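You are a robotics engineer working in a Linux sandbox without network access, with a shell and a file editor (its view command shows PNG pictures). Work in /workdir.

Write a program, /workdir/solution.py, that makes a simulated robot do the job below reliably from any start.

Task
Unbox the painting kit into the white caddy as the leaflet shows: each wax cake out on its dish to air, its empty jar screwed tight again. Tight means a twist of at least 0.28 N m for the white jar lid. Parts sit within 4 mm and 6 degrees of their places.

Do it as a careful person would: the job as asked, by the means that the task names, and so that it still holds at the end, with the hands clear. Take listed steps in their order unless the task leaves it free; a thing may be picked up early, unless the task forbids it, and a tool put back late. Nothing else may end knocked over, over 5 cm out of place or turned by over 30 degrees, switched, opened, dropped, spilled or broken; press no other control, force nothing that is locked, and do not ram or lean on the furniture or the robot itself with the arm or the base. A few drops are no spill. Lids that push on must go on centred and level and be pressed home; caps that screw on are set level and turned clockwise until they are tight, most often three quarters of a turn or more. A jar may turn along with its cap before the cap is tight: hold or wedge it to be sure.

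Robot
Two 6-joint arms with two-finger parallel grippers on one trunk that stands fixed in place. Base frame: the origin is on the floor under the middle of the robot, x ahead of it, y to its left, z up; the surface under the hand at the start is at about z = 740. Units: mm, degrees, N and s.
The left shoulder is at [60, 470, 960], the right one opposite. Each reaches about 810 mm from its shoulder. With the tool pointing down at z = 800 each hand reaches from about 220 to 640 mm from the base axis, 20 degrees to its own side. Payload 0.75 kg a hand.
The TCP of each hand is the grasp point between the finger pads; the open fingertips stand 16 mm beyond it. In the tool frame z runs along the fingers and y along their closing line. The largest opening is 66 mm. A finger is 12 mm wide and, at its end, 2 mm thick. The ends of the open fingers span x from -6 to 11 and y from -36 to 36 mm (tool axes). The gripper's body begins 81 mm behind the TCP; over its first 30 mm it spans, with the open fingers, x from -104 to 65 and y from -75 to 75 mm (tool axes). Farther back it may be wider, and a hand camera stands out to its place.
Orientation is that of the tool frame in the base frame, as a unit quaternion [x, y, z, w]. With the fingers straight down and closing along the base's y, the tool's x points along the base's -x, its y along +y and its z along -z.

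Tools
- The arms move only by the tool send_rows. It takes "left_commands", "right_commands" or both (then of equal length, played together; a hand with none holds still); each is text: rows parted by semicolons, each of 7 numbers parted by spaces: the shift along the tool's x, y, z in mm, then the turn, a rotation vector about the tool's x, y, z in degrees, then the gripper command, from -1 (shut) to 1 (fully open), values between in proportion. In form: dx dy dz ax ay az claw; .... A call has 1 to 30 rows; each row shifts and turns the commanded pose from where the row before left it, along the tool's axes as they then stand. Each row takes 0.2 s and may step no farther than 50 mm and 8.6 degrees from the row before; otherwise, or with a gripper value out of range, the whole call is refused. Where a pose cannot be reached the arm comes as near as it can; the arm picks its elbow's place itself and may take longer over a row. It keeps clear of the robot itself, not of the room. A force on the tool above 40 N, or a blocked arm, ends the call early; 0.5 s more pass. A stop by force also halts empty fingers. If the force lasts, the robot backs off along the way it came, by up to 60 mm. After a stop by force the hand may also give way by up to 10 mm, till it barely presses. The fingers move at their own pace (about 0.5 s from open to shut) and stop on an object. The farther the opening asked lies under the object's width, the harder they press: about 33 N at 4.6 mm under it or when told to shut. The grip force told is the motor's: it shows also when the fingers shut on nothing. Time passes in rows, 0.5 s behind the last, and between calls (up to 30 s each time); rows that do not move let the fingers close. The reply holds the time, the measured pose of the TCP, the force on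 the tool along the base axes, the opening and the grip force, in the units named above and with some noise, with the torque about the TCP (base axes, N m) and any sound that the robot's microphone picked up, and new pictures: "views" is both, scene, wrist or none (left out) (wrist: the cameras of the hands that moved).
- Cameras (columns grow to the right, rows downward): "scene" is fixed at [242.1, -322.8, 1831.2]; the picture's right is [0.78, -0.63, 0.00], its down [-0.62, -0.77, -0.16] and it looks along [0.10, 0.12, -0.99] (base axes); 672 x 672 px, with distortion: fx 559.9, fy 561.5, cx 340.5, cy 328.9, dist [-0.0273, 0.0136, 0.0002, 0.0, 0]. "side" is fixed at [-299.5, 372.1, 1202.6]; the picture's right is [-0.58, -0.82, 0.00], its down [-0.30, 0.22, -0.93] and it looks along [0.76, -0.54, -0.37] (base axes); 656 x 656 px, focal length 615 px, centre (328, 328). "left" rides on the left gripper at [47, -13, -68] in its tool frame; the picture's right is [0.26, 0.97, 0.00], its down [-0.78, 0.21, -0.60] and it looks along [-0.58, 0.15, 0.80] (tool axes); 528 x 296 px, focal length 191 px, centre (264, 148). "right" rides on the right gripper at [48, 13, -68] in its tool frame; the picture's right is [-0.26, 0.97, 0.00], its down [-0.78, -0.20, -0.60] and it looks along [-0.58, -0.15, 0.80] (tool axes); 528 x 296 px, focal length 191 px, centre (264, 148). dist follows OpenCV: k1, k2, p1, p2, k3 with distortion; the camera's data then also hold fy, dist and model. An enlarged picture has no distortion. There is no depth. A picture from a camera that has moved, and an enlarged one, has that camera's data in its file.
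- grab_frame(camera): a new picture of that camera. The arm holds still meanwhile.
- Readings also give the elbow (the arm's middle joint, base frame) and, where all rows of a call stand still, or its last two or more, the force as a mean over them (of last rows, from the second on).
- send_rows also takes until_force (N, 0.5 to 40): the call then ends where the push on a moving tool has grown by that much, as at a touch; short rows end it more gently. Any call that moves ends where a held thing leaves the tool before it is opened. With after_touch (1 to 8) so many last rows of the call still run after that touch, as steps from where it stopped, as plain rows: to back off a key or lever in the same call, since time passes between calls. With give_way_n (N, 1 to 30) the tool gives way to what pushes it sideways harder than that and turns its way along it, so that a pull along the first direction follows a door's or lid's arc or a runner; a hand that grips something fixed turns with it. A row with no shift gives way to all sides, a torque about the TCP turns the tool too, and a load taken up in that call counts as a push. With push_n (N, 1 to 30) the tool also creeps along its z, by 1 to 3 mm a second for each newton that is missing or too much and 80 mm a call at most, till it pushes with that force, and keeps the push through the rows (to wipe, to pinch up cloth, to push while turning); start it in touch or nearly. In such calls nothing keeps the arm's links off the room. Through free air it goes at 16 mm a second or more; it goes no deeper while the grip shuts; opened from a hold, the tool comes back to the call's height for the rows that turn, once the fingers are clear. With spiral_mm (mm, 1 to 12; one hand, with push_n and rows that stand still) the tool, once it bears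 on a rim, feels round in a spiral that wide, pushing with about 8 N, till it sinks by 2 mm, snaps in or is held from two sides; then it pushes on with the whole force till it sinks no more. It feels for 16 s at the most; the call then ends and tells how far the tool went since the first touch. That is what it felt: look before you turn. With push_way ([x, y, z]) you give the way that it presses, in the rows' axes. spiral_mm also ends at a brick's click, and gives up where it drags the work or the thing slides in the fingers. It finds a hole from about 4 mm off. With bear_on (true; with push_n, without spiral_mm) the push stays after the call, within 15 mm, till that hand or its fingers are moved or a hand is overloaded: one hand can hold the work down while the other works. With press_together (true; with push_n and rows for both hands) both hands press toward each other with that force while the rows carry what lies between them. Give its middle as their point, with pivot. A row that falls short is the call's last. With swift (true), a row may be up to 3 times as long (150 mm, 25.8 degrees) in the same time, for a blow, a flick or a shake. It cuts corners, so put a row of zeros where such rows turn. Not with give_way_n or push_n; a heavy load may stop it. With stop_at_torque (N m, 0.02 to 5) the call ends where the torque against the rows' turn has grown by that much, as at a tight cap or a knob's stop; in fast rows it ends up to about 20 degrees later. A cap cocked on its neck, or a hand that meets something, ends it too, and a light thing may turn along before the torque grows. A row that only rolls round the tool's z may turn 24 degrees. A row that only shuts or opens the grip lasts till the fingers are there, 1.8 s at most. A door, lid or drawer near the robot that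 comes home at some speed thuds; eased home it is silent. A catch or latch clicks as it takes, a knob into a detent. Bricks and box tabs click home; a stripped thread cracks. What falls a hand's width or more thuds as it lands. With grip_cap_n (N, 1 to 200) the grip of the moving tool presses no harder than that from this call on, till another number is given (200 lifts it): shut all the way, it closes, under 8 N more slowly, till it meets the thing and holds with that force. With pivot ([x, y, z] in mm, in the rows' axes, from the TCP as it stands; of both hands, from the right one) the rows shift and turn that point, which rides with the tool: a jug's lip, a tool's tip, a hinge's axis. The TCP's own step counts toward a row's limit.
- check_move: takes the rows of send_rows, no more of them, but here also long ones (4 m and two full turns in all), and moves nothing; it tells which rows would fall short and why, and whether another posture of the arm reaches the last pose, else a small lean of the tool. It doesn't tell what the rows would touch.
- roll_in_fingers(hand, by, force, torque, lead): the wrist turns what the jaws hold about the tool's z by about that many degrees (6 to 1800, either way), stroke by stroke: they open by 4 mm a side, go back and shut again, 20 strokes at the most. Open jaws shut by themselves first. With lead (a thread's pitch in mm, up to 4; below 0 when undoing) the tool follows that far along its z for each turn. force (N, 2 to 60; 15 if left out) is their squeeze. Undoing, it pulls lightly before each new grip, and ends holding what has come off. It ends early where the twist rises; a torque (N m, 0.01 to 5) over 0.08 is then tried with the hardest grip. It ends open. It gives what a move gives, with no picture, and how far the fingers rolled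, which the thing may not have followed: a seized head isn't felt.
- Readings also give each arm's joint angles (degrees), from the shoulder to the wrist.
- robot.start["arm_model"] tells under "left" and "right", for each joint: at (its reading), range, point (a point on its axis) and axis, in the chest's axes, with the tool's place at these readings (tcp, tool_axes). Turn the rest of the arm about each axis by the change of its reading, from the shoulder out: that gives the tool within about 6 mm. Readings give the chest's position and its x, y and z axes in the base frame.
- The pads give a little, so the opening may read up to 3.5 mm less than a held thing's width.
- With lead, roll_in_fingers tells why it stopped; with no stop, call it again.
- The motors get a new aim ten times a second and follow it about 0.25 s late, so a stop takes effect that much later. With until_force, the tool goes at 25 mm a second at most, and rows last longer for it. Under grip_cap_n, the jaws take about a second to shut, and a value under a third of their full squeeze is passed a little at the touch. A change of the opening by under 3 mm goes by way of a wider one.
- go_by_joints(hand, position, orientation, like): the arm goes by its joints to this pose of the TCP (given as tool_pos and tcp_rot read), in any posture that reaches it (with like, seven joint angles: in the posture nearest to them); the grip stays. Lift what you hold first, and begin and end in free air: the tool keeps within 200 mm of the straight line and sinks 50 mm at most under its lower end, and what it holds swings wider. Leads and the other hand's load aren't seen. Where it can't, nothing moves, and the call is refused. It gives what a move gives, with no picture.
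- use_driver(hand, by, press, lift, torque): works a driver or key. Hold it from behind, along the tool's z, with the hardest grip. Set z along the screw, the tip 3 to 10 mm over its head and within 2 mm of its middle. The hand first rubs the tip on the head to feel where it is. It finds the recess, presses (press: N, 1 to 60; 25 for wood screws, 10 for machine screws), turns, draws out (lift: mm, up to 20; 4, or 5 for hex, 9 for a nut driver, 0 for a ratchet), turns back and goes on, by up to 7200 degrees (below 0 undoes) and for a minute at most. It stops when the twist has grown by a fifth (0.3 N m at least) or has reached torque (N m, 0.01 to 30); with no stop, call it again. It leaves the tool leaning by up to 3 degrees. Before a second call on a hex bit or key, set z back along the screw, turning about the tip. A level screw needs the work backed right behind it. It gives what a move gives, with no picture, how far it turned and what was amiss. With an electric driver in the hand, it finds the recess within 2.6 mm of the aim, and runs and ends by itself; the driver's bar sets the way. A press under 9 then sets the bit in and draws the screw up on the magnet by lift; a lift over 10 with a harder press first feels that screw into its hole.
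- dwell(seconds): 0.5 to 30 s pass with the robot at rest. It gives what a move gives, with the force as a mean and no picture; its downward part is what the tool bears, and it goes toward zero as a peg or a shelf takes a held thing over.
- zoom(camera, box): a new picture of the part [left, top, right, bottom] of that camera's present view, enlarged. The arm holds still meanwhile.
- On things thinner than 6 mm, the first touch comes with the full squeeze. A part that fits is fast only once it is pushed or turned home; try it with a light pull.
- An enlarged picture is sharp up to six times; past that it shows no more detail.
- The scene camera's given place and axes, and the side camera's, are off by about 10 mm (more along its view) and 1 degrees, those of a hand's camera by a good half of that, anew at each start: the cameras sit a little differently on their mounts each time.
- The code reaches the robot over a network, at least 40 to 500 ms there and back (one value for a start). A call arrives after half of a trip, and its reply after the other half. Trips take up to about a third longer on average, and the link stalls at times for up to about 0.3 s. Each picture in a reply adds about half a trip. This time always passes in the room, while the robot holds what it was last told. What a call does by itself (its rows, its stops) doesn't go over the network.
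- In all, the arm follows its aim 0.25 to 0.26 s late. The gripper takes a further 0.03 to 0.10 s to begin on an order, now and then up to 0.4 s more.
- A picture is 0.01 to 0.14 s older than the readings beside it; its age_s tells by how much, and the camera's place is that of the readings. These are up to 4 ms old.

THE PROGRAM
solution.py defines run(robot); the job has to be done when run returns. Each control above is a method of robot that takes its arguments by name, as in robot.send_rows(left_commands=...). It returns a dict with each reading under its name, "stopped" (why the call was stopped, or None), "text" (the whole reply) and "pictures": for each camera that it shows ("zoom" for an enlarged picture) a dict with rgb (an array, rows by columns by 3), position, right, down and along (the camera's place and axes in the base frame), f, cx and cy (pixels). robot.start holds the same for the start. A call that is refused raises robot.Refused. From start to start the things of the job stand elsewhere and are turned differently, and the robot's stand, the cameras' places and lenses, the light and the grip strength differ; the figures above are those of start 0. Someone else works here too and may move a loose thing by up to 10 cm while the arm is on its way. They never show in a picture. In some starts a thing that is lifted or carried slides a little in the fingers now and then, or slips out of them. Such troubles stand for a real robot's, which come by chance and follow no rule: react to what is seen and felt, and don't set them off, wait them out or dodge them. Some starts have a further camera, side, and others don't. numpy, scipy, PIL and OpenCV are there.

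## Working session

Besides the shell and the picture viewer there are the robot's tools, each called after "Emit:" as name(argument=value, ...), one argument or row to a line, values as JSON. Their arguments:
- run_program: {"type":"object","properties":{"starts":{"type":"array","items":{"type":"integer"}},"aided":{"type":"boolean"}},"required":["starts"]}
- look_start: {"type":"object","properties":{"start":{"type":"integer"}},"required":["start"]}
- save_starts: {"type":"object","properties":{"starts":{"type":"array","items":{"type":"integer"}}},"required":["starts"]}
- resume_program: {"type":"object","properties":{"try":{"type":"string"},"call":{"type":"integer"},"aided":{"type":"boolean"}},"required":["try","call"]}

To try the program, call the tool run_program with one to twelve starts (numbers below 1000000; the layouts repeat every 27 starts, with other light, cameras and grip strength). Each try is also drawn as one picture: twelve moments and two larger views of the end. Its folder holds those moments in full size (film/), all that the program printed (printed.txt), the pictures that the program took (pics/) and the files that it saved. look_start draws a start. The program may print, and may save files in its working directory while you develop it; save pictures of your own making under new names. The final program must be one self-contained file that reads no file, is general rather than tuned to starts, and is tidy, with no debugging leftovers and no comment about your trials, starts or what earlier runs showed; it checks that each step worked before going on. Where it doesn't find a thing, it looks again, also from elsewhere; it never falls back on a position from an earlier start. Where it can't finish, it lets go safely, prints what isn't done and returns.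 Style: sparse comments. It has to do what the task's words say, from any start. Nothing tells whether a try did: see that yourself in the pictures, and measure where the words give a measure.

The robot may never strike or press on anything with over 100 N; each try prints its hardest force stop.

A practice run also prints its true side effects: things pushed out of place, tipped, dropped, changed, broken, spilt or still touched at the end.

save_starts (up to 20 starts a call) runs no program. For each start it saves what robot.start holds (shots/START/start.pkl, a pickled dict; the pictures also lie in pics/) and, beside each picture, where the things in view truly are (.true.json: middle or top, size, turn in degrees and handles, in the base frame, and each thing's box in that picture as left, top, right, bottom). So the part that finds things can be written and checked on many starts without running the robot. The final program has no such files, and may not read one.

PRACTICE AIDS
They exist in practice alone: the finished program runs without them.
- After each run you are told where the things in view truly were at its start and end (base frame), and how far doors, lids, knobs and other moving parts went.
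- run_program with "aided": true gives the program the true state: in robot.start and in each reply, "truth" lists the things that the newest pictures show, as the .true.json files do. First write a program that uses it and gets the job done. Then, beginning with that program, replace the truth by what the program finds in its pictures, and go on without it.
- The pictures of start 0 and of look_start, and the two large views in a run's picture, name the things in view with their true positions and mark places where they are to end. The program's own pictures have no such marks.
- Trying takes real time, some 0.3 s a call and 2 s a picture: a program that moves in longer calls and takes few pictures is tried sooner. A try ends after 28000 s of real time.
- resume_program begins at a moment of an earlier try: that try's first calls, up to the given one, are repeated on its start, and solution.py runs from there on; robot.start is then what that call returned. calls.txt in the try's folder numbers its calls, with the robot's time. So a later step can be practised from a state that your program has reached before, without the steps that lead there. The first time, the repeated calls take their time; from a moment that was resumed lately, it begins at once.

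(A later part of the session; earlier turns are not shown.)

```bash
cd /workdir && cat src/h_detect.py src/j_survey.py src/m_job.py src/z_main.py
```

```text
# ---------------------------------------------------------------- finding the parts in a picture

ZONE = np.mgrid[-225:226:2.5, -480:481:2.5, BOARD:BOARD + 1].reshape(3, -1).T


def without_spin(thing, R, cov):
    if not thing.period:
        keep = np.eye(3) - np.outer(R[:, 2], R[:, 2])
        cov[3:, 3:] = keep @ cov[3:, 3:] @ keep + 1e-3 * np.eye(3)
    return cov


def spread_of(thing, R, shift, height, lean, turn):
    """Covariance of a nudge of a part's pose."""
    return without_spin(thing, R, np.diag(vec(shift, shift, height, lean, lean, turn) ** 2))


def over_ring(view, colour, points):
    """Which points are seen against one of the caddy's rings of this colour."""
    eye, points = view.caddy.inv()(view.pose.p), view.caddy.inv()(points)
    over = np.zeros(len(points), bool)
    for centre, radius in [(p, r) for c, p, r in RINGS if c == colour]:
        behind = eye + (points - eye) * ((centre[2] - eye[2]) / np.minimum(points[:, 2:] - eye[2], -1e-3))
        over |= np.abs(np.linalg.norm(behind - centre, axis=1) - radius - 2.6) < 2.0 + 1.5 / view.scale(view.caddy(centre))
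    return over


class Sighting:
    """A part's pose as fitted to a view, from a start and a prior; quality is near 1 for a perfect match."""

    def __init__(self, thing, view, around, start, cov, reach, level=False, prior=None):
        prior = prior or start
        scale = view.scale(start.p)
        first = float(np.clip(reach * scale, 3, 16))
        pose, around = start, around.near(start.p, thing.half + 110)
        for reaches in ((first, 0.7 * first + 0.6, 0.4 * first + 1), (0.25 * first + 1.5, 2)):
            e = thing.outline(pose.inv()(view.pose.p))
            sight = ~around.hides(pose(e.p), view.pose.p, 1.2) & ~over_ring(view, thing.colour, pose(e.p))
            fit = fit_edges(lambda x: [(view, e.moved(prior.nudged(x)), None, sight)], pose.minus(prior), cov, reaches, np.zeros(6))
            pose = prior.nudged(fit.x)
        core = pose(thing.core)
        uv = view.project(core)
        shown = view.open_at(uv) & ~around.hides(core, view.pose.p, 1.2)
        self.tint = view.sample(uv, view.tint(thing))[shown].mean() if shown.any() else 0.0
        self.shown = fit.seen.mean()
        weight = np.where(fit.tags == ROUGH, 0.35, 1.0)
        self.share = weight @ fit.found / (weight @ (0.1 + 0.9 * fit.seen) + 1.5)
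        self.quality = self.share * min(0.2 + 1.3 * self.tint, 1.0)
        self.evidence = weight @ (1.3 * fit.found - 0.3 * fit.seen)
        self.pose, self.cov, self.level = pose, fit.cov, level


class Finder:
    """Looks for parts in one view, round a point of interest."""

    def __init__(self, view, site, point):
        self.view, self.around, self.floors = view, site.solids(), site.solids()
        self.rack, known_edges = RACK_TOP.moved(site.poses["right carton"]), site.edges(view)
        blur = max(1.2 * view.scale(point), 1.0)
        level = np.log(cv2.GaussianBlur(view.img, (0, 0), blur) + 10)
        self.slopes = [cv2.Sobel(level, -1, dx, 1 - dx) * np.float32(blur * 0.31) for dx in (1, 0)]
        self.mask = (view.hidden > 0.5).astype(np.uint8)
        for a, b in zip(*(view.project(known_edges.p + s * known_edges.t).round().astype(int).tolist() for s in (-3.5, 3.5))):
            cv2.line(self.mask, a, b, 1, int(2 * blur) + 1)
        self.sharp = np.sqrt(sum((s ** 2).sum(2) for s in self.slopes)) > 0.14

    def add(self, thing):
        """Takes a part as found, so that its outline is not mistaken for another."""
        body = thing.body()
        self.around = self.around + body
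        if isinstance(thing, Tray):
            self.floors, body = self.floors + body[:int(thing.level)], body[1:]
        for k in range(len(body.half)):
            hull = cv2.convexHull(self.view.project(body[k:k + 1].skin(8)).round().clip(-5000, 5000).astype(np.int32))
            cv2.fillConvexPoly(self.mask, hull, 1)
            cv2.polylines(self.mask, [hull], True, 1, 5)

    def resting(self, thing, xy, R):
        points = np.c_[np.atleast_2d(xy)[:, :2], np.zeros(len(np.atleast_2d(xy)))]
        points[:, 2] = (self.floors + self.rack[:int(thing.half > 50)]).top(points, 4) + thing.depth(R)
        return points

    def candidates(self, thing, places, count):
        """The resting poses at these places whose outlines match best."""
        view, tint, found = self.view, self.view.tint(thing), []
        size = int(40 * view.scale(places.mean(0))) + 1
        busy = cv2.blur((self.sharp & (self.mask == 0)).astype(np.float32), (size, size))
        near = cv2.dilate(tint * (1 - self.mask), np.ones((size // 2 + 1,) * 2))
        uv = view.project(self.resting(thing, places, next(thing.stances())[0]))
        places = places[view.inside(uv) & (view.sample(uv, near) > 0.7) & (view.sample(uv, busy) > 0.05)]
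        cells = places[:, :2] // (0.1 * (view.pose.p[2] - BOARD) + 15)
        for cell in np.unique(cells, axis=0):
            floor = self.resting(thing, places[(cells == cell).all(1)], np.eye(3)) - Z * thing.half
            for R, level in thing.stances():
                points = floor + Z * thing.depth(R)
                colour = view.sample(view.project(points[:, None] + thing.core @ R.T), tint).mean(1)
                points, colour = points[colour > 0.45], colour[colour > 0.45]
                if len(points):
                    score = self.outline_match(thing, points, R) * np.minimum(colour + 0.2, 1)
                    found += [(score[k], Pose(points[k], R), level) for k in np.argsort(-score)[:2] if score[k] > 0.2]
        best = []
        for _, pose, level in sorted(found, key=lambda f: -f[0]):
            rivals = [b for b, _ in best if norm(b.p - pose.p) < 25]
            if len(rivals) < 3 and all(angle(b.R[:, 2], pose.R[:, 2]) > 15 or norm(b.p - pose.p) > 8 for b in rivals):
                best.append((pose, level))
                if len(best) == count:
                    break
        return best

    def outline_match(self, thing, points, R):
        view, middle = self.view, Pose(points.mean(0), R)
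        e = thing.outline(middle.inv()(view.pose.p))[::2]
        _, t, n = image_normals(view, e.moved(middle))
        uv = view.project(points[:, None] + e.p @ R.T)
        gx, gy = (view.sample(uv, s) for s in self.slopes)
        step, sideways = (gx * d[:, :1] + gy * d[:, 1:] for d in (n, t))
        size = np.linalg.norm(e.step, axis=1)
        strength = np.where(size > 0, (step * unit(e.step)).sum(2), np.linalg.norm(step, axis=2)) - 0.7 * np.linalg.norm(sideways, axis=2)
        match = np.clip(strength / np.maximum(0.45 * size, 0.2), 0, 1)
        return np.where(view.sample(uv, self.mask) > 0, 0.25, match).mean(1)

    def sight(self, thing, pose, level, reach=4.0):
        """The best fit near a resting pose: level if that will do, else leaning."""
        view, around = self.view, self.around
        first = Sighting(thing, view, around, pose, spread_of(thing, pose.R, 6, 0.3, 0.3, 10), reach, level)
        if level and not 0.2 < first.quality < 0.8:
            return first
        starts = [first.pose] + [first.pose.nudged(np.r_[0, 0, 4, 17 * flat(a)]) for a in range(0, 360, 60) if level and thing.leans[0] == 0]
        loose = max((Sighting(thing, view, around, s, spread_of(thing, s.R, 8, 5, 12, 12), reach) for s in starts), key=lambda s: s.quality)
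        loose.quality -= 0.1
        return self.seat(thing, loose) if not level or loose.quality > first.quality + 0.05 else first

    def seat(self, thing, sighting):
        """Slides a leaning part along the line of sight till it rests on something."""
        ray, skin = unit(sighting.pose.p - self.view.pose.p), sighting.pose(thing.solids.skin(6))
        around, slides = self.around.near(sighting.pose.p, thing.half + 60), np.arange(-12, 12.1, 0.5)
        doubt = np.sqrt(ray @ sighting.cov[:3, :3] @ ray)
        gaps = vec(*[around.distance(skin + s * ray).min() for s in slides])
        sighting.pose = sighting.pose.shifted(ray * slides[((slides / doubt) ** 2 + np.minimum((gaps / 1.5) ** 2, 9)).argmin()])
        return sighting

    def is_propped(self, thing, pose):
        """Whether a leaning part touches something on the side that would fall."""
        skin = pose(thing.solids.skin(4))
        low = unit((skin[skin[:, 2].argmin()] - pose.p) * (1, 1, 0))
        return self.around.distance(skin[(skin - pose.p) @ low < 2]).min(initial=NEVER) < 2.0

    def find(self, thing, places, count=4):
        """Sightings of a part at distinct places, the best first."""
        best, found, skin = [], [self.sight(thing, *c) for c in self.candidates(thing, places, count)], thing.solids.skin(4)
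        for s in found:
            s.quality -= min(0.8 * (self.around.distance(s.pose(skin)) < -1.1).mean(), 0.25)
        for s in sorted(found, key=lambda s: -s.quality):
            if all(norm(s.pose.p - b.pose.p) > 25 for b in best):
                best.append(s)
        return best

    def search(self, thing):
        """As find, over the whole table; long parts are first looked for on their rack."""
        found = self.find(thing, ZONE[self.rack.top(ZONE) > 0], 6) if thing.half > 50 else []
        return found if found and found[0].quality > 0.6 else self.find(thing, ZONE, 10)


# ---------------------------------------------------------------- keeping track of where everything is

FOREIGN_CELL = 4.0


def misplacement(thing, pose, goal):
    """How far a part is from a goal: sideways, in height, and in angle."""
    turn = abs(wrap(heading(goal.R.T @ pose.R[:, 0]), thing.period)) if thing.period else 0.0
    at = Z * (thing.sink - thing.half)
    return vec(norm((pose(at) - goal(at))[:2]), abs(pose.p[2] - goal.p[2]), max(angle(pose.R[:, 2], Z), turn))


class Inventory:
    def __init__(self, rig):
        self.rig, self.overhead = rig, Overhead(rig)
        self.things = [Cake("pink"), Cake("blue"), Jar(), Jar(), Tray(), Tray(), Tube("pink"), Tube("blue"),
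                       Pen("pink"), Pen("blue"), Tweezers()]
        self.planner = Planner(rig, self.things)

    def note(self, thing, sighting):
        thing.pose, thing.level = sighting.pose, sighting.level

    def is_home(self, thing):
        at_goal = any((misplacement(thing, thing.pose, goal) < (3, 2.5, 4)).all() for goal in thing.goals(self.rig.site))
        return at_goal and (not isinstance(thing, Jar) or thing.tight)

    def shows_caddy(self, view, share):
        edges = self.rig.site.edges(view, ["caddy"], 4)
        weight, seen = match_edges(view, edges, 1.5)[2:] if len(edges) else (np.zeros(0), np.zeros(0))
        return (weight > 0.3).sum() > max(share * seen.sum(), 25)

    def caddy_stands(self, view):
        """Whether the caddy is still where it is believed to be, by a hand's view or else from above."""
        return self.shows_caddy(view, 0.65) or self.shows_caddy(self.overhead.close_up(self.rig.site.poses["caddy"](DECK * Z), 170), 0.28)

    def look(self, arm):
        """A view of the hand's camera, placed by the fixtures."""
        bodies = [t.body(arm.pose * arm.hold if t is arm.load else None) for t in self.things if t.pose is not None]
        self.rig.site.clutter = sum(bodies, Solids())
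        return arm.look()

    def finder(self, view, point, *without):
        finder = Finder(view, self.rig.site, point)
        for thing in self.things:
            if thing.pose is not None and thing not in without and norm(thing.pose.p - point) < norm(view.pose.p - point) + 100:
                finder.add(thing)
        return finder

    def recheck(self, thing, view, doubt=1.5):
        """Fits a part where it is believed to be."""
        slack = (doubt, 0.5, 0.5, 1.5 * doubt) if thing.level else (1.5 * doubt, 2.5, 5, 4)
        cov = spread_of(thing, thing.pose.R, *slack)
        sighting = Sighting(thing, view, self.planner.obstacles(thing), thing.pose, cov, 2 * doubt, thing.level)
        if thing.sink > 20 and self.is_home(thing) and (sighting.quality > 0.45 or (sighting.shown < 0.3 and sighting.tint > 0.7)):
            sighting.quality = max(sighting.quality, 0.8)
        return sighting

    def seek(self, thing, view, reach):
        """The best fit of a part within reach of where it is believed to be."""
        best = self.recheck(thing, view)
        if best.quality > 0.75 and thing.level:
            return best
        finder, axis = self.finder(view, thing.pose.p, thing), thing.pose.R[:, 2]
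        best.quality -= 0.1 * (not thing.level)
        lean = min(thing.leans, key=lambda a: abs(a - angle(axis, Z)))
        R = swing(axis, about_z(heading(axis)) @ about_y(lean) @ Z) @ thing.pose.R
        found = [best, finder.sight(thing, Pose(finder.resting(thing, thing.pose.p, R)[0], R), True, 6)]
        if not thing.level:
            found.append(finder.sight(thing, thing.pose, False, 6))
        if max(s.quality for s in found) < 0.65:
            found += finder.find(thing, ZONE[np.linalg.norm((ZONE - thing.pose.p)[:, :2], axis=1) < reach], 6)
        return max(found, key=lambda s: s.quality + 0.03 * (s is best) - 0.25 * (not s.level and not finder.is_propped(thing, s.pose)))

    def review_neighbours(self, thing, view):
        for other in self.things:
            if other is not thing and other.pose is not None and not other.placed and norm(other.pose.p - thing.pose.p) < 90:
                sighting = self.seek(other, view, 15)
                if sighting.quality > 0.6 and sighting.shown > 0.6:
                    self.note(other, sighting)

    def track_fixtures(self, view):
        site = self.rig.site
        for name in ("caddy", "left carton", "right carton"):
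            pose = site.poses[name]
            e = site.edges(view, [name]).moved(pose.inv())

            def fit_from(start, reaches):
                return fit_edges(lambda x: [(view, e.moved(pose * planar(*x)), None, True)], start, vec(30, 30, 8), reaches)

            fit = max((fit_from(np.zeros(3), r) for r in ((3, 2, 2), (14, 8, 4, 2, 2))), key=lambda f: f.count)
            if fit.share < 0.6:
                starts = np.mgrid[-96:97:16, -96:97:16, 0:1].reshape(3, -1).T
                fit = fit_from(max((fit_from(s, (16, 6)) for s in starts), key=lambda f: f.count).x, (16, 12, 8, 4, 2, 2))
            if fit.share > 0.5 and norm(fit.x * (1, 1, 3)) > 0.8:
                site.poses[name] = pose * planar(*fit.x)
                for thing in self.things:
                    if thing.placed and name == "caddy":
                        thing.pose = site.poses[name] * pose.inv() * thing.pose

    def survey(self):
        """Finds every part in the view from above; both arms are to be parked."""
        view = self.overhead.mosaic()
        if self.planner.foreign is None:
            self.overhead.refine(view)
        self.track_fixtures(view)
        view.caddy, unclear = self.rig.site.poses["caddy"], {}
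        things = [t for t in self.things if all(t is not arm.load for arm in self.rig.arms.values())]
        for thing in things:
            if thing.pose is not None:
                sighting = self.recheck(thing, view)
                if sighting.quality < 0.5 and sighting.shown > 0.3 or norm(sighting.pose.p - thing.pose.p) > 3:
                    if thing.placed and thing.sink > 20:
                        unclear[thing] = thing.pose
                    thing.pose = None
        lost_jars = [t for t in things if isinstance(t, Jar) and t.pose is None]
        for jar in lost_jars:
            jar.tight = all(j.tight for j in lost_jars)
        for thing in things:
            for goal in self.planner.free_goals(thing) if thing.pose is None else ():
                sighting = Sighting(thing, view, self.planner.obstacles(), goal, spread_of(thing, goal.R, 1, 1, 1, 1), 2, True)
                if sighting.quality > 0.6:
                    self.note(thing, sighting)
        finder = self.finder(view, DECK * Z)
        for kind in (Tray, Pen, Tube, Cake, Tweezers, Jar):
            found = {}
            for thing in things:
                if isinstance(thing, kind) and thing.pose is None:
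                    if thing.name not in found:
                        found[thing.name] = finder.search(thing)
                    if found[thing.name] and found[thing.name][0].quality > 0.55:
                        self.note(thing, found[thing.name].pop(0))
                        finder.add(thing)
        for thing in things:
            if thing.pose is None or (thing in unclear and norm((thing.pose.p - unclear[thing].p)[:2]) < 12):
                thing.pose, thing.level = unclear.get(thing), True
            thing.placed = thing.pose is not None and self.is_home(thing)
        self.planner.foreign = self.foreign_map(view, finder.around)

    def foreign_map(self, view, known):
        """For each spot round the board, how deep it lies within things that are neither the table nor the kit."""
        grid = np.mgrid[-FIELD[0]:FIELD[0]:FOREIGN_CELL, -FIELD[1]:FIELD[1]:FOREIGN_CELL, TABLE:TABLE + 1].transpose(1, 2, 3, 0)[:, :, 0]
        uv = view.project(grid)
        light = np.log(cv2.GaussianBlur(view.img.mean(2), (0, 0), 1.2) + 10)
        sharp = cv2.blur((np.hypot(*np.gradient(light)) > 0.022).astype(np.float32), (9, 9))
        odd = (view.sample(uv, sharp) > 0.2) & (grid[..., 0] > -200) & (view.sample(uv, cv2.blur(view.hidden, (25, 25))) == 0)
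        odd[odd] = ~known[known.half[:, 2] < 65].hides(grid[odd] + 3 * Z, view.pose.p, -9)
        labels = ndimage.label(ndimage.binary_dilation(odd, iterations=2))[0]
        odd &= np.bincount(labels.ravel())[labels] > 150
        return FOREIGN_CELL * (ndimage.distance_transform_edt(ndimage.distance_transform_edt(~odd) < 16) - 16)


# ---------------------------------------------------------------- the job

class Job:
    def __init__(self, robot):
        self.rig = Rig(robot)
        self.stock = Inventory(self.rig)
        self.hands = Handler(self.rig, self.stock)

    def begin(self):
        arms = self.rig.arms.values()
        for arm in arms:
            arm.anchor()
        if not any(self.rig.follow({arm: joint_line(arm, parked(arm)) for arm in arms}) for _ in range(2)):
            raise Trouble("the arms could not clear the view")
        if not any(self.stock.overhead.locate() for _ in range(3)):
            raise Trouble("the caddy is not to be seen")
        self.stock.survey()
        self.rig.from_base = self.stock.overhead.base_frame()

    def survey(self):
        self.hands.park()
        self.stock.survey()

    def attempt(self, step, *arguments):
        """Runs a step; if it fails, frees the hands and looks at everything afresh."""
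        try:
            step(*arguments)
            return True
        except Replan as trouble:
            self.hands.report(trouble)
            return True
        except (Trouble, self.rig.robot.Refused) as trouble:
            self.hands.report(trouble)
            self.hands.back_off()
            self.survey()
            return False

    def advance(self, thing):
        move = self.stock.planner.next_transfer(thing)
        if move is None:
            self.hands.inspect(thing)
            move = self.stock.planner.next_transfer(thing)
        if move is None:
            raise Trouble("there is no way to take the %s to its place" % thing.name)
        self.hands.transfer(move)

    def set_aside(self, thing):
        move = self.stock.planner.aside(thing, thing.pose.p) or self.stock.planner.next_transfer(thing)
        if move is None:
            raise Trouble("there is no way to lift the %s" % thing.name)
        self.hands.transfer(move)

    def find(self, thing):
        """Looks for a missing part from above, from close by, and, if it is a cake, in the jars and under the trays."""
        self.survey()
        if thing.pose is None:
            self.attempt(self.hands.sweep, thing)
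        for cover in [t for t in self.stock.things if isinstance(t, (Jar, Tray)) and isinstance(thing, Cake)]:
            for _ in range(3):
                unchecked = not cover.tight if isinstance(cover, Jar) else not cover.level
                if thing.pose is None and cover.pose is not None and unchecked and self.attempt(self.set_aside, cover):
                    self.survey()

    def put_away(self, thing):
        failures = 0
        for _ in range(12):
            if thing.pose is None:
                self.find(thing)
            if thing.placed or thing.pose is None or failures > 3:
                return
            failures += not self.attempt(self.advance, thing)

    def run(self):
        self.begin()
        for _ in range(3):
            for thing in self.stock.things:
                self.put_away(thing)
            self.survey()
            if all(thing.placed for thing in self.stock.things):
                return

    def let_go(self):
        for step in (self.hands.back_off, self.hands.park):
            try:
                step()
            except (Trouble, self.rig.robot.Refused) as trouble:
                print("Could not clear the hand:", trouble)


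def run(robot):
    job = Job(robot)
    try:
        job.run()
    except (Trouble, Defeat, robot.Refused) as trouble:
        print("Giving up:", trouble)
    finally:
        job.let_go()
    left = [thing.name for thing in job.stock.things if not thing.placed]
    print("Not done: " + ", ".join(left) if left else "All parts are in the caddy, and both lids are tight.")
```

```bash
cd /workdir && cat src/e_arm.py; cat exp/dbg.py exp/full.py; cat tmp/s.sh tmp/t20.py tmp/t21.py
```

```text
# ---------------------------------------------------------------- one arm: where it truly is, and how to move it

BASE, OFFSET, GIVE, STRETCH, PAD, MOUNT, LOCAL = (slice(a, b) for a, b in zip((0, 6, 12, 18, 20, 23, 29), (6, 12, 18, 20, 23, 29, 35)))
LOCAL_SPREAD = vec(0.7, 0.7, 0.7, 0.2, 0.2, 0.3)
MODEL_SPREAD = np.r_[14, 14, 3, 0.3, 0.3, 1.2, 1, 1, 1, 3, 2, 2, 0.01, 0.15, 0.3, 0.6, 0.8, 0.01, 0.7, 0.7, 0.6, 0.6, 0.6,
                     7, 7, 7, 0.6, 0.6, 0.6, LOCAL_SPREAD]
OPEN = 66.0
LEARNING = vec(0.5, 0.5, 0.3, 0.4, 0.3, 0.4)
LEAST_MOVE = vec(0.03, 0.12, 0.1, 0.08, 0.06, 0.15)
REVERSAL = vec(1.5, 3.5, 2.5)
TOUCH = 3.5


class Arm:
    """The readings come from the motors; a Kalman filter fed by the hand's camera turns them into true poses."""

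    def __init__(self, rig, name):
        self.rig, self.name, self.side = rig, name, SIDE[name]
        self.x, self.P = np.zeros(len(MODEL_SPREAD)), np.diag(MODEL_SPREAD ** 2)
        self.q, self.opening, self.cap = None, OPEN, None
        self.read(rig.robot.start)
        self.aim, self.way = self.q.copy(), np.zeros(6)
        self.lead = np.array([[-0.17, -1.8, -0.5, -0.15, -0.3, -0.15], [0.17, -0.4, -0.1, 0.15, 0.0, 0.15]])
        self.mount = self.told.inv() * View(rig.robot.start["pictures"][name]).told
        self.known, self.gain = False, 1.0
        self.load, self.hold, self.held_width, self.origin = None, None, 0.0, None

    def read(self, reply):
        key = self.name + "_"
        if key + "tool_pos" not in reply:
            return
        self.told = Pose(reply[key + "tool_pos"], Rotation.from_quat(reply[key + "tcp_rot"]).as_matrix())
        self.width, self.force = reply[key + "gripper_width"], np.array(reply[key + "ft_force"])
        self.torque = np.array(reply[key + "ft_torque"])
        q = np.delete(np.array(reply[key + "joint angles"], float), 2)
        J = jacobian(self.side, q)
        q = q + np.linalg.solve(J.T @ J + 0.5 * np.eye(6), J.T @ self.told.minus(chain(self.side, q)[0]))
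        if self.q is not None:
            keep = np.exp(-norm(J @ (q - self.q) * vec(1, 1, 1, 3, 3, 3)) / 150 - 0.002)
            self.x[LOCAL] *= keep
            self.P[LOCAL] *= keep
            self.P[:, LOCAL] *= keep
            self.P[LOCAL, LOCAL] += np.diag(LOCAL_SPREAD ** 2) * (1 - keep ** 2)
        self.q = q

    def true_pose(self, q, x=None):
        x = self.x if x is None else x
        tool = chain(self.side, q + x[OFFSET] + x[GIVE] * gravity_torques(self.side, q), x[STRETCH])[0] * Pose(x[PAD])
        pivot = Pose(shoulder(self.side))
        return (self.rig.from_base * pivot.nudged(x[BASE]) * pivot.inv() * tool).nudged(x[LOCAL])

    def camera_pose(self, x=None):
        x = self.x if x is None else x
        return self.true_pose(self.q, x) * self.mount.nudged(x[MOUNT])

    @property
    def pose(self):
        return self.true_pose(self.q)

    def joints_for(self, pose, near=None, exact=True):
        """Joint readings at which the tool truly has this pose, or None."""
        pivot = Pose(shoulder(self.side))
        to_arm = (self.rig.from_base * pivot.nudged(self.x[BASE]) * pivot.inv()).inv()
        q = inverse(self.side, to_arm * pose * Pose(-self.x[PAD]), None if near is None else near + self.x[OFFSET])
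        if q is None:
            return None
        q = q - self.x[OFFSET]
        for _ in range(2 * exact):
            J = jacobian(self.side, q + self.x[OFFSET])
            miss = pose.minus(self.true_pose(q))
            q = q + np.linalg.solve(J.T @ J + 0.002 * np.eye(6), J.T @ np.r_[to_arm.R @ miss[:3], to_arm.R @ miss[3:]])
        return q

    # -- seeing

    def picture(self, box=None):
        if box is None:
            pic = self.rig.call("grab_frame", camera=self.name)["pictures"][self.name]
        else:
            pic = self.rig.call("zoom", camera=self.name, box=[int(round(b)) for b in box])["pictures"]["zoom"]
        return self.place_view(View(pic, self.gain))

    def place_view(self, view):
        view.pose, view.tool, view.shade, view.caddy = self.camera_pose(), self.pose, 1.0, self.rig.site.poses["caddy"]
        view.hidden = finger_mask(view, view.tool, self.width)
        return view

    def camera_slopes(self):
        now = self.camera_pose()
        return np.stack([self.camera_pose(self.x + 0.01 * d).minus(now) / 0.01 for d in np.eye(len(self.x))], 1)

    def absorb(self, H, change, cov):
        """Updates the filter, given the change and the remaining covariance of the quantity H x."""
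        before = H @ self.P @ H.T
        gain = self.P @ H.T @ np.linalg.inv(before)
        self.x = self.x + gain @ change
        self.P = self.P - gain @ (before - cov) @ gain.T
        return gain

    def fix(self, view):
        """Corrects the hand's pose by the fixed things in a fresh view; tells whether that worked."""
        H = self.camera_slopes()
        spread = H @ self.P @ H.T
        site, fit = self.rig.site, None
        if self.known:
            doubt = np.sqrt(np.trace(spread[3:, 3:])) / 57 + np.sqrt(np.trace(spread[:3, :3])) / 120
            first = float(np.clip(1.5 * doubt * view.f, 3, 12))
            fit = site.fit_camera(view, spread, (first, 0.6 * first + 0.8, 2.5, 2))
        if fit is None or fit.share < 0.55:
            wide = site.search_camera(view, spread + np.diag(vec(3, 3, 3, 1, 1, 1) ** 2), 3.0 if self.known else 10.0)
            if wide and wide.share > 0.6 and wide.count > 150:
                fit = site.fit_camera(view, spread, (2.5, 2), wide.x)
        good = fit is not None and fit.share >= 0.55 and fit.count >= (25 if self.known else 150)
        if good:
            seen = view.pose.nudged(fit.x)
            gain = self.absorb(H, fit.x, fit.cov)
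            self.x = self.x + gain @ seen.minus(self.camera_pose())
            self.known = True
        self.place_view(view)
        return good

    def look(self, box=None):
        view = self.picture(box)
        view.fixed = self.fix(view)
        return view

    def learn_mount(self, views):
        """Finds the camera's place on the hand from the fingertips; views are (view, opening)."""
        mount = self.mount
        grid = np.arange(-19.5, 19.6, 1.5)
        shifts = np.stack(np.meshgrid(grid, grid, grid), -1).reshape(-1, 3)
        score = np.zeros(len(shifts))
        for view, width in views:
            view.hidden[:] = 0
            e = finger_edges(width, np.zeros(3), 12)[::3]
            light = cv2.GaussianBlur(np.clip(view.img.mean(2), 45, 110), (0, 0), 2)
            n, uv = image_normals(view, e, mount)[2], view.project(e.p[None] - shifts[:, None], mount)
            score += (view.sample(uv + 5 * n, light) - view.sample(uv - 5 * n, light)).sum(1)
        x = np.r_[shifts[score.argmax()], 0, 0, 0]
        spread = self.P[MOUNT, MOUNT]
        for length, reaches in ((12, (12, 8, 6, 4)), (26, (6, 4, 3, 2, 2))):
            edges = [finger_edges(width, mount.p + x[:3], length) for _, width in views]
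            fit = fit_edges(lambda x: [(v, e, mount.nudged(x), True) for (v, _), e in zip(views, edges)], x, spread, reaches,
                            self.x[MOUNT], noise=2.0)
            x = fit.x
        if fit.share > 0.55:
            self.absorb(np.eye(len(self.x))[MOUNT], x - self.x[MOUNT], fit.cov)
        return fit.share > 0.55

    # -- moving

    def rows(self, aims):
        """Rows that take the commanded pose through these joint angles."""
        rows, before = [], chain(self.side, self.aim)[0]
        for aim in aims:
            after = chain(self.side, aim)[0]
            step = before.inv() * after
            rows.append(" ".join("%.4f" % v for v in (*step.p, *rotvec(step.R), self.opening / 33 - 1)))
            before, self.aim = after, aim
        return {self.name + "_commands": ";".join(rows)}

    def leads(self, q):
        """How far a command must run ahead of each joint to turn it backward or forward."""
        return self.lead * vec(1, max(gravity_torques(self.side, q)[1], 2.0) / 7.5, 1, 1, 1, 1)

    def aims_along(self, path):
        """Commands for a path of joint angles, and the way that each joint turns last."""
        aims, before, lead, way = [], self.q, self.aim - self.q, np.zeros(6)
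        for q in path:
            moves = np.abs(q - before) > 0.9 * LEAST_MOVE
            way = np.where(moves, np.sign(q - before), way)
            low, high = self.leads(q)
            lead = np.where(way > 0, high, np.where(way < 0, low, np.clip(lead, 0.8 * low + 0.2 * high, 0.2 * low + 0.8 * high)))
            aim, last = np.clip(q + lead, Q_LOW + 0.5, Q_HIGH - 0.5), aims[-1] if aims else self.aim
            step = chain(self.side, aim)[0].minus(chain(self.side, last)[0])
            count = int(max(norm(step[:3]) / 46, norm(step[3:]) / 8.0)) + 1
            aims += [last + (aim - last) * (k + 1) / count for k in range(count)]
            before = np.where(moves, q, before)
        return aims, way

    def learn_leads(self, goal, way):
        for j in np.flatnonzero(way):
            self.lead[int(way[j] > 0), j] += LEARNING[j] * np.clip(goal[j] - self.q[j], -0.8, 0.8)
        self.lead = np.clip(self.lead, -3.5, 1.5)
        middle = self.lead.mean(0)
        self.lead = np.array([np.minimum(self.lead[0], middle), np.maximum(self.lead[1], middle)])

    def jump(self, q):
        """Goes to joint angles in one call, if the robot finds a way; unlike rows, this sets the wrist's branch."""
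        aim, self.way = np.clip(q + self.leads(q).mean(0), Q_LOW + 0.5, Q_HIGH - 0.5), np.zeros(6)
        pose = chain(self.side, aim)[0]
        try:
            reply = self.rig.call("go_by_joints", hand=self.name, position=pose.p.tolist(), like=np.insert(aim, 2, 0).tolist(),
                                  orientation=Rotation.from_matrix(pose.R).as_quat().tolist())
        except self.rig.robot.Refused:
            return False
        self.aim = self.q.copy() if reply["stopped"] else aim
        return not reply["stopped"]

    def anchor(self):
        """Sets the commanded pose to where the arm stands, after the robot has changed it by itself."""
        if not self.jump(self.q):
            self.aim = self.q.copy()

    def follow(self, path, free=True, **options):
        return self.rig.follow({self: path}, free, **options)

    def line(self, target, step=12.0, turn=4.0, start=None):
        """Joint angles along a straight line to a true pose."""
        q = self.q if start is None else start
        start = self.true_pose(q)
        gap = target.minus(start)
        path = []
        for share in eased(max(norm(gap[:3]) / step, norm(gap[3:]) / turn)):
            q = self.joints_for(start.toward(target, share), q)
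            if q is None or (q < Q_LOW).any() or (q > Q_HIGH).any():
                raise Trouble("the %s arm cannot reach that far" % self.name)
            path.append(q)
        return path

    def move(self, target, step=12.0, **options):
        return self.follow(self.line(target, step), **options)

    def slopes(self, point):
        now = self.pose * Pose(point)
        return np.stack([(self.true_pose(self.q + 0.01 * d) * Pose(point)).minus(now) / 0.01 for d in np.eye(6)], 1)

    def creep(self, point, step, spread):
        """One short row that nudges a point of the tool; the big joints are reversed only where that is worth their play."""
        weights = 1 / np.repeat(spread, (2, 1, 3))
        A, b = np.vstack([self.slopes(point) * weights[:, None], 0.3 * np.eye(6)]), np.r_[step * weights, np.zeros(6)]
        options = []
        for way in itertools.product((1, -1, 0), repeat=3):
            way = np.array(way)
            if (way != 0)[self.way[:3] != 0].all():
                fit = lsq_linear(A, b, (np.r_[np.where(way < 0, -9, -1e-6), -9, -9, -9], np.r_[np.where(way > 0, 9, 1e-6), 9, 9, 9]), "bvls")
                options.append((2 * fit.cost + REVERSAL @ (np.abs(way - self.way[:3]) / 2), len(options), fit.x, way))
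        dq, way = min(options)[2:]
        way = np.r_[way, np.where(np.abs(dq[3:]) > 0.2, np.sign(dq[3:]), self.way[3:])]
        low, high = self.leads(self.q)
        taut = self.q + (low + high) / 2 + 0.375 * way * (high - low)
        aim, self.way = np.where((way != self.way) & (way * (taut - self.aim) > 0), taut, self.aim) + dq, way
        return self.rig.send(self.rows([aim]), [self])

    def miss(self, target, point):
        return (target * Pose(point)).minus(self.pose * Pose(point))

    def settle(self, target, within=(0.6, 2.5, 1.0), point=(0, 0, 0), tries=6):
        """Trims the pose till a point of the tool is within tolerances sideways, in height and in angle."""
        for attempt in range(tries + 1):
            miss = self.miss(target, point)
            error = max(norm(miss[:2]) / within[0], abs(miss[2]) / within[1], norm(miss[3:]) / within[2])
            if error < 1 or attempt == tries:
                return error
            if norm(miss[:3]) > 6:
                self.move(target, 5)
            else:
                self.creep(point, 0.9 * miss, 0.6 * np.array(within))

    def ease_in(self, target, point, depth, play):
        """Lowers a point of the tool to a target that lies so deep in a hollow; tells whether it got there.

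        It goes in short steps and steers all the while, so that a part that bears lightly on the rim slides in.
        """
        before, waits, stalls = NEVER, 0, 0
        for _ in range(45):
            miss, push = self.miss(target, point), self.force[2]
            left, inside = -miss[2], -miss[2] < depth - 2.5
            held = push > TOUCH and before - left < 0.4
            stalls = stalls + held if before - left < 1 else 0
            if left < 0.9 or (held and left < min(3.0, depth / 2.5)):
                return True
            if stalls > (6 if inside else 3) or (held and push > (11 if inside else 7)):
                return False
            drop = 1.0 if held else min(left, 7.0 if inside else max(2.0, left - depth - 3))
            if depth - 0.5 < left < depth + 3.5 and norm(miss[:2]) > play and waits < 4:
                drop, waits = 0.2, waits + 1
            before = left
            if not self.creep(point, np.r_[np.clip(0.8 * miss[:2], -2.5, 2.5), -drop, 0.4 * miss[3:]], (0.4, 0.6 + drop / 8, 0.6)):
                return False
        return False

    def feel_in(self, way):
        """Lets the robot feel round for a hollow that lies this way."""
        tool_way = (self.pose.R.T @ way).round(4).tolist()
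        self.rig.call("send_rows", **self.rows([self.aim]), push_n=3, spiral_mm=4, push_way=tool_way)
        self.anchor()

    def grip(self, opening, force=None):
        options = {} if force in (None, self.cap) else {"grip_cap_n": force}
        self.opening, self.cap = float(np.clip(opening, 0, OPEN)), force or self.cap
        return self.rig.call("send_rows", **self.rows([self.aim]), **options)


def eased(steps):
    """Shares of a way of so many steps that starts and ends gently."""
    count = int(np.ceil(steps))
    if count < 2:
        return [1.0]
    t = (np.arange(count + 2) + 1.0) / (count + 2)
    return 0.35 * t + 0.65 * (3 - 2 * t) * t * t


class Rig:
    """The robot, its two arms, and the way from the base frame to the work frame."""

    def __init__(self, robot):
        self.robot, self.from_base, self.site, self.arms = robot, Pose(), Site(), {}
        self.arms = {name: Arm(self, name) for name in SIDE}

    def call(self, control, **arguments):
        reply = getattr(self.robot, control)(**arguments)
        for arm in self.arms.values():
            arm.read(reply)
        return reply

    def send(self, rows, arms, **options):
        reply = self.call("send_rows", **rows, **options)
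        if reply["stopped"] or "out of reach" in reply["text"]:
            for arm in arms:
                arm.anchor()
            return False
        return True

    def follow(self, paths, free=True, **options):
        """Moves arms through their paths of joint angles; tells whether they went all the way."""
        plans = {arm: arm.aims_along(path) for arm, path in paths.items()}
        count = max(len(aims) for aims, _ in plans.values())
        count += count > 6 and free
        for k in range(0, count, 30):
            rows = {}
            for arm, (aims, _) in plans.items():
                rows.update(arm.rows((aims + aims[-1:] * count)[k:min(k + 30, count)]))
            if not self.send(rows, paths, **options):
                return False
        for arm, (_, way) in plans.items():
            arm.way = np.where(way, way, arm.way)
            if free:
                arm.learn_leads(paths[arm][-1], way)
        return True

import pickle, time, traceback
np.set_printoptions(suppress=True,linewidth=200,precision=2)
LOG=[]; KEEP={}; OUT=open('out.txt','w'); T0=time.time(); G={}
def say(*a): print(*a,file=OUT,flush=True)
_call=Rig.call
def call(self,control,**k):
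    r=_call(self,control,**k)
    LOG.append(dict(c=control,k=k,r=dict(r),aim={n:a.aim.copy() for n,a in self.arms.items()},q={n:a.q.copy() for n,a in self.arms.items()},pose={n:(a.pose.p,a.pose.R) for n,a in self.arms.items()}))
    if control=='zoom' and k['camera']=='scene': LOG[-1]['r'].pop('pictures')
    if 'time' in r: self.time=r['time']
    if r.get('truth'): self.truth=r['truth']
    if control in ('send_rows','go_by_joints','roll_in_fingers') and extra(r): say('   !',len(LOG),control,extra(r))
    return r
Rig.call=call; Rig.time=0; Rig.truth=None
KNOWN=('time','left_','right_','chest','left joints','right joints','taken')
def extra(r): return [t for t in r['text'].split('\n') if t.strip() and not t.startswith(KNOWN)]
def st(a,tag):
    say(tag,'t',a.rig.time,'p',a.pose.p,'lead',a.aim-a.q,'F',a.force,a.torque,'w',a.width)
def save():
    pickle.dump(LOG,open('log.pkl','wb')); pickle.dump(KEEP,open('keep.pkl','wb')); say('real',time.time()-T0)
def hook(cls,name):
    def deco(f):
        old=getattr(cls,name)
        setattr(cls,name,lambda self,*a,**k: f(old,self,*a,**k))
    return deco
def true_of(rig,thing,pose):
    if not rig.truth or 'C' not in G: return None
    key={'jar':'wax jar','lilac tray':'tray','wax cake':'cake'}.get(thing.noun,thing.noun)
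    c=[t for t in rig.truth if key in t['name'] and 'lid' not in t['name'] and (not thing.colour or thing.colour in t['name'])]
    if not c: return None
    t=min(c,key=lambda t:norm(np.array(t['centre'])-G['C']-pose.p))
    return np.array(t['centre'])-G['C']+pose.R[:,2]*1.5*(thing.noun=='jar'),t['tilt'],t['yaw']
def vs(rig,thing,pose):
    t=true_of(rig,thing,pose); s=f"{pose.p} tilt {angle(pose.R[:,2],Z):.1f}"
    return s if t is None else s+f" err {pose.p-t[0]} true tilt {t[1]} yaw {t[2]}"
def pp(p): return p and (p.p,p.R)
@hook(Arm,'look')
def _(old,self,*a,**k):
    b=self.pose; v=old(self,*a,**k); LOG[-1].update(cam=pp(v.pose),tool=pp(v.tool),width=self.width,fixed=v.fixed,gain=self.gain,arm=self.name)
    if 'job' in G: LOG[-1].update(things=[(pp(t.pose),t.level) for t in G['job'].stock.things],site={n:pp(p) for n,p in self.rig.site.poses.items()},hold=pp(self.hold),load=self.load and G['job'].stock.things.index(self.load))
    say('  look',len(LOG),self.name,'' if v.fixed else 'NOT FIXED',self.pose.minus(b),'F',self.force); return v
@hook(Arm,'settle')
def _(old,self,target,*a,**k):
    n=len(LOG); m=target.minus(self.pose); e=old(self,target,*a,**k); say('  settle',m[:3],'->',target.minus(self.pose),round(e,1),'in',len(LOG)-n,'F',self.force); return e
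@hook(Arm,'grip')
def _(old,self,*a,**k):
    r=old(self,*a,**k); say('  grip',len(LOG),a,self.width,r[self.name+'_grip_force'],'F',self.force); return r
@hook(Inventory,'survey')
def _(old,self):
    m=self.overhead.mosaic
    def mosaic(*a,**k):
        v=m(*a,**k); G['v']=v; return v
    self.overhead.mosaic=mosaic; old(self); del self.overhead.mosaic; v=G['v']
    n=len([k for k in KEEP if k.startswith('survey')])
    KEEP[f'survey{n}']=dict(img=cv2.imencode('.jpg',np.clip(v.img,0,255).astype(np.uint8),[1,97])[1],hidden=np.packbits(v.hidden>0),f=v.f,c=v.c,pose=pp(v.pose),things=[(pp(t.pose),t.level) for t in self.things],foreign=self.planner.foreign,truth=self.rig.truth,call=len(LOG))
    if 'C' not in G:
        c=self.overhead.base_frame().inv().p; G['C']=np.round((c-[20,-5,0])/50)*50*[1,1,0]+[20,-5,0]
    say('SURVEY',len(LOG),'t',self.rig.time,'C',G['C'],[(n,p.p) for n,p in self.rig.site.poses.items() if p is not FIXTURES[n][0]])
    for t in self.things: say('    ',t.name,t.pose and vs(self.rig,t,t.pose),'placed'*t.placed)
@hook(Inventory,'seek')
def _(old,self,thing,view,reach):
    s=old(self,thing,view,reach); LOG[-1].setdefault('sights',[]).append((self.things.index(thing),pp(s.pose)))
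    say('  seek',thing.name,f'q {s.quality:.2f} shown {s.shown:.2f} tint {s.tint:.2f}',vs(self.rig,thing,s.pose),'' if s.level else 'LEANS'); return s
@hook(Handler,'check_hold')
def _(old,self,arm,*a):
    h=arm.hold; v=old(self,arm,*a); s=self.last_hold; LOG[-1].setdefault('sights',[]).append((self.stock.things.index(arm.load),pp(s.pose)))
    say('  hold',f'q {s.quality:.2f} shown {s.shown:.2f}','d',arm.hold.minus(h),'w',arm.width,vs(self.rig,arm.load,arm.pose*arm.hold)); return v
def ttilt(T): return f"{angle(T.R[:,2],-Z)*np.sign(T.R[2,0]):.0f}"
@hook(Handler,'transfer')
def _(old,self,m):
    say('TRANSFER',len(LOG),'t',self.rig.time,'real',int(time.time()-T0),m.thing.name,m.arm.name,ttilt(m.pick.tool),ttilt(m.drop.tool),m.thing.pose.p,'->',m.goal.p,'final'*m.final,f'{m.pick.cost:.0f}+{m.drop.cost:.0f}','q',m.pick.q.round(),m.drop.q.round())
    old(self,m); say('  =>','placed' if m.thing.placed else 'down',misplacement(m.thing,m.thing.pose,m.goal))
@hook(Arm,'ease_in')
def _(old,self,target,point,*a):
    n=len(LOG); r=old(self,target,point,*a)
    say('  ease',r,a,' '.join('(%.1f %.1f %.1f F%.0f)'%(*(Pose(*e['pose'][self.name])(point)-target(point)),e['r'].get(self.name+'_ft_force',[0,0,0])[2]) for e in LOG[n-1:]))
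    return r
@hook(Handler,'report')
def _(old,self,t): say('TROUBLE',len(LOG),type(t).__name__,t)
@hook(Job,'__init__')
def _(old,self,robot): old(self,robot); G['job']=self
def guarded(f):
    def run(robot):
        try: f(robot)
        except BaseException: say('CRASH',traceback.format_exc()[-600:]); print('CRASH')
        finally: save()
    return run
@hook(Screwing,'strain')
def _(old,self):
    n=len(LOG); r=old(self); k=self.turner.name; h=self.holder.name; z=self.turner.told.R[:,2]
    say('  strain',r,'w',self.turner.width,[(round(e['q'][k][5].item(),1),round(-(np.array(e['r'][k+'_ft_torque'])@z).item(),2),round((np.array(e['r'][h+'_ft_torque'])@z).item(),2)) for e in LOG[n-1:] if k+'_ft_torque' in e['r'] and h+'_ft_torque' in e['r']]); return r
@hook(Screwing,'roll')
def _(old,self,*a,**k):
    r=old(self,*a,**k); say('  roll',len(LOG),np.round(a[:2],1),r,'q5',self.turner.q[5].round(1),'tw',round(self.twist(),2),'w',self.turner.width,'rel',((self.holder.pose*self.holder.hold).inv()*self.turner.pose)(AXIS_POINT),'F',self.turner.force); return r
@hook(Screwing,'gap')
def _(old,self):
    r=old(self); say('  gap',len(LOG),round(r,1),self.turner.force,self.holder.force); return r
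@hook(Screwing,'cake_inside')
def _(old,self,view):
    self.view=view; r=old(self,view); uv=self.view.project((self.holder.pose*self.holder.hold)(np.mgrid[-9:10:3,-9:10:3,-8:-7].reshape(3,-1).T))
    say('  inside',r and r.name,[round(float(self.view.sample(uv,self.view.tint(t)).mean()),2) for t in self.stock.things[:2]],self.view.sample(uv).mean(0),'q',self.holder.q.round(),self.turner.q.round()); return r

@hook(Screwing,'engage')
def _(old,self,seat):
    n=len(LOG); old(self,seat); k=self.turner.name; h=self.holder.name
    say('  engage',' '.join('(%.1f %.1f %.1f)'%tuple(((Pose(*e['pose'][h])*seat).inv()*Pose(*e['pose'][k]))(AXIS_POINT+Z*12)-AXIS_POINT-Z*12) for e in LOG[n-1:]))
@hook(Arm,'feel_in')
def _(old,self,way):
    t=self.rig.time; b=self.pose; old(self,way); say('  FELT',round(self.rig.time-t),self.pose.minus(b),self.force)
_run=run
@guarded
def run(robot):
    _run(robot)
    job=G['job']; say('END',job.rig.time,len(LOG),[t.name for t in job.stock.things if not t.placed])
#!/bin/bash
# s.sh RUNPREFIX: short digest of each try
for d in /workdir/runs/$1*; do echo "== $(basename $d) $(tail -1 $d/printed.txt | cut -c1-100)"; grep -h "^TROUBLE\|^   !\|CRASH\|Error\|^END\|FELT\|ease False\|=> down\|NOT FIXED\|engage" $d/out.txt | sed 's/; the commanded pose.*//' | cut -c1-${2:-170}; done
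exec(open('/workdir/tmp/t19.py').read().split("if __name__=='__main__' and sys")[0])
for d in sorted(glob.glob('runs/'+sys.argv[1]+'*')):
    L=log(d.split('/')[1]); out=[]; cnt=0
    for n,e in enumerate(L):
        if e.get('sights') and e.get('load') is not None:
            th,s,dd=rehold(L,n+1); cnt+=1
            if norm(dd[:3])>1.3 or norm(dd[3:])>1 or s.quality<0.45: out.append('%d %s q%.2f (%.1f %.1f %.0f)'%(n+1,th.name[:9],s.quality,dd[0],dd[2],dd[4]))
    print(d[5:],cnt,' | '.join(out))
exec(open('/workdir/tmp/rv.py').read().split("if __name__")[0])
ims=[]
for a in sys.argv[2:]:
    if 'start' in a: L=log(a); continue
    n=int(a); v,inv,e=view_at(L,n)
    if e['load'] is not None: th=inv.things[e['load']]; p=v.tool*Pose(*e['hold'])
    else: th=inv.things[e['sights'][0][0]]; p=Pose(*e['sights'][0][1])
    c=v.project(p(Z*float(sys.argv[1]))); r=62; k=4
    x0,y0=int(np.clip(c[0]-r,0,528-2*r)),int(np.clip(c[1]-r,0,296-2*r))
    v.img=255*(v.img.clip(0,255)/255)**0.6
    im=draw(v,th.outline(p.inv()(v.pose.p)).moved(p),k=k)
    im=np.ascontiguousarray(im[y0*k:(y0+2*r)*k,x0*k:(x0+2*r)*k]); cv2.putText(im,a+str(p.inv()(v.pose.p).round()),(25,20),0,0.6,(255,255,0),2); ims.append(im)
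mont(ims,3,'/workdir/tmp/m.png')
```

```bash
cd /workdir && cat tmp/t19.py; cat tmp/ed.py; cat build.sh; time python3 tmp/t20.py '02[234]'
```

```text
# replay seek / check_hold: t19.py RUN n n ...
exec(open('/workdir/tmp/rv.py').read().split("if __name__")[0])
class A: pass
def rehold(L,n,margin=0.3):
    v,inv,e=view_at(L,n); th=inv.things[e['load']]; a=A(); a.load=th; a.hold=Pose(*e['hold']); a.width=a.held_width=e['width']
    h=Handler(inv.rig,inv); inv.look=lambda arm:v; b=a.hold; h.check_hold(a,margin); return th,h.last_hold,a.hold.minus(b)
if __name__=='__main__' and sys.argv[0].endswith('t19.py'):
  for a in sys.argv[1:]:
    if 'start' in a: L=log(a); continue
    n=int(a); v,inv,e=view_at(L,n); th=inv.things[e['sights'][0][0]]
    if e['load'] is not None:
        th,s,d=rehold(L,n); print(n,th.name,'hold q %.2f ev %.0f'%(s.quality,s.evidence),d)
    else:
        r=inv.recheck(th,v); s=inv.seek(th,v,40); print(n,th.name,'re %.2f t %.2f seek %.2f'%(r.quality,r.tint,s.quality),s.pose.p,'tilt %.0f'%angle(s.pose.R[:,2],Z))
def sub(f,a,b,n=1):
    f='/workdir/src/'+f if '/' not in f else f
    s=open(f).read(); assert s.count(a)>=1,(f,a); open(f,'w').write(s.replace(a,b) if n==0 else s.replace(a,b,n))
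def between(f,a,b,new):
    f='/workdir/src/'+f if '/' not in f else f
    s=open(f).read(); i=s.index(a); j=s.index(b,i+1) if b else len(s); open(f,'w').write(s[:i]+new+s[j:])
#!/bin/bash
# build.sh [extra files]: solution.py = src/[a-y]_*.py + extras (default src/z_main.py)
cd /workdir; cat src/[a-y]_*.py ${@:-src/z_main.py} > solution.py
022_start27 52 
022_start29 44 295 jar q0.67 (4.1 -0.5 8)
022_start30 38 311 blue tube q0.77 (1.4 3.0 6) | 441 blue tube q0.79 (-3.2 5.5 -1) | 472 blue tube q0.80 (3.0 -3.7 1) | 577 blue pen q0.82 (0.4 1.5 -7)
022_start32 36 
023_start27 10 
023_start32 12 79 blue tube q0.65 (-2.1 5.1 -3) | 81 blue tube q0.57 (-2.5 4.9 -3) | 171 tweezers q0.76 (0.4 -2.9 1)
023_start33 10 153 tweezers q0.78 (4.2 -6.1 -0) | 155 tweezers q0.80 (-0.2 -1.3 1)
023_start35 10 
024_start29 8 
024_start31 27 266 blue tube q0.86 (-0.8 2.3 -0) | 288 blue tube q0.82 (6.5 -3.2 11) | 430 tweezers q0.75 (1.9 1.6 14)
024_start39 32 
024_start45 27 
real	0m14.312s
user	0m13.813s
sys	0m0.558s
```

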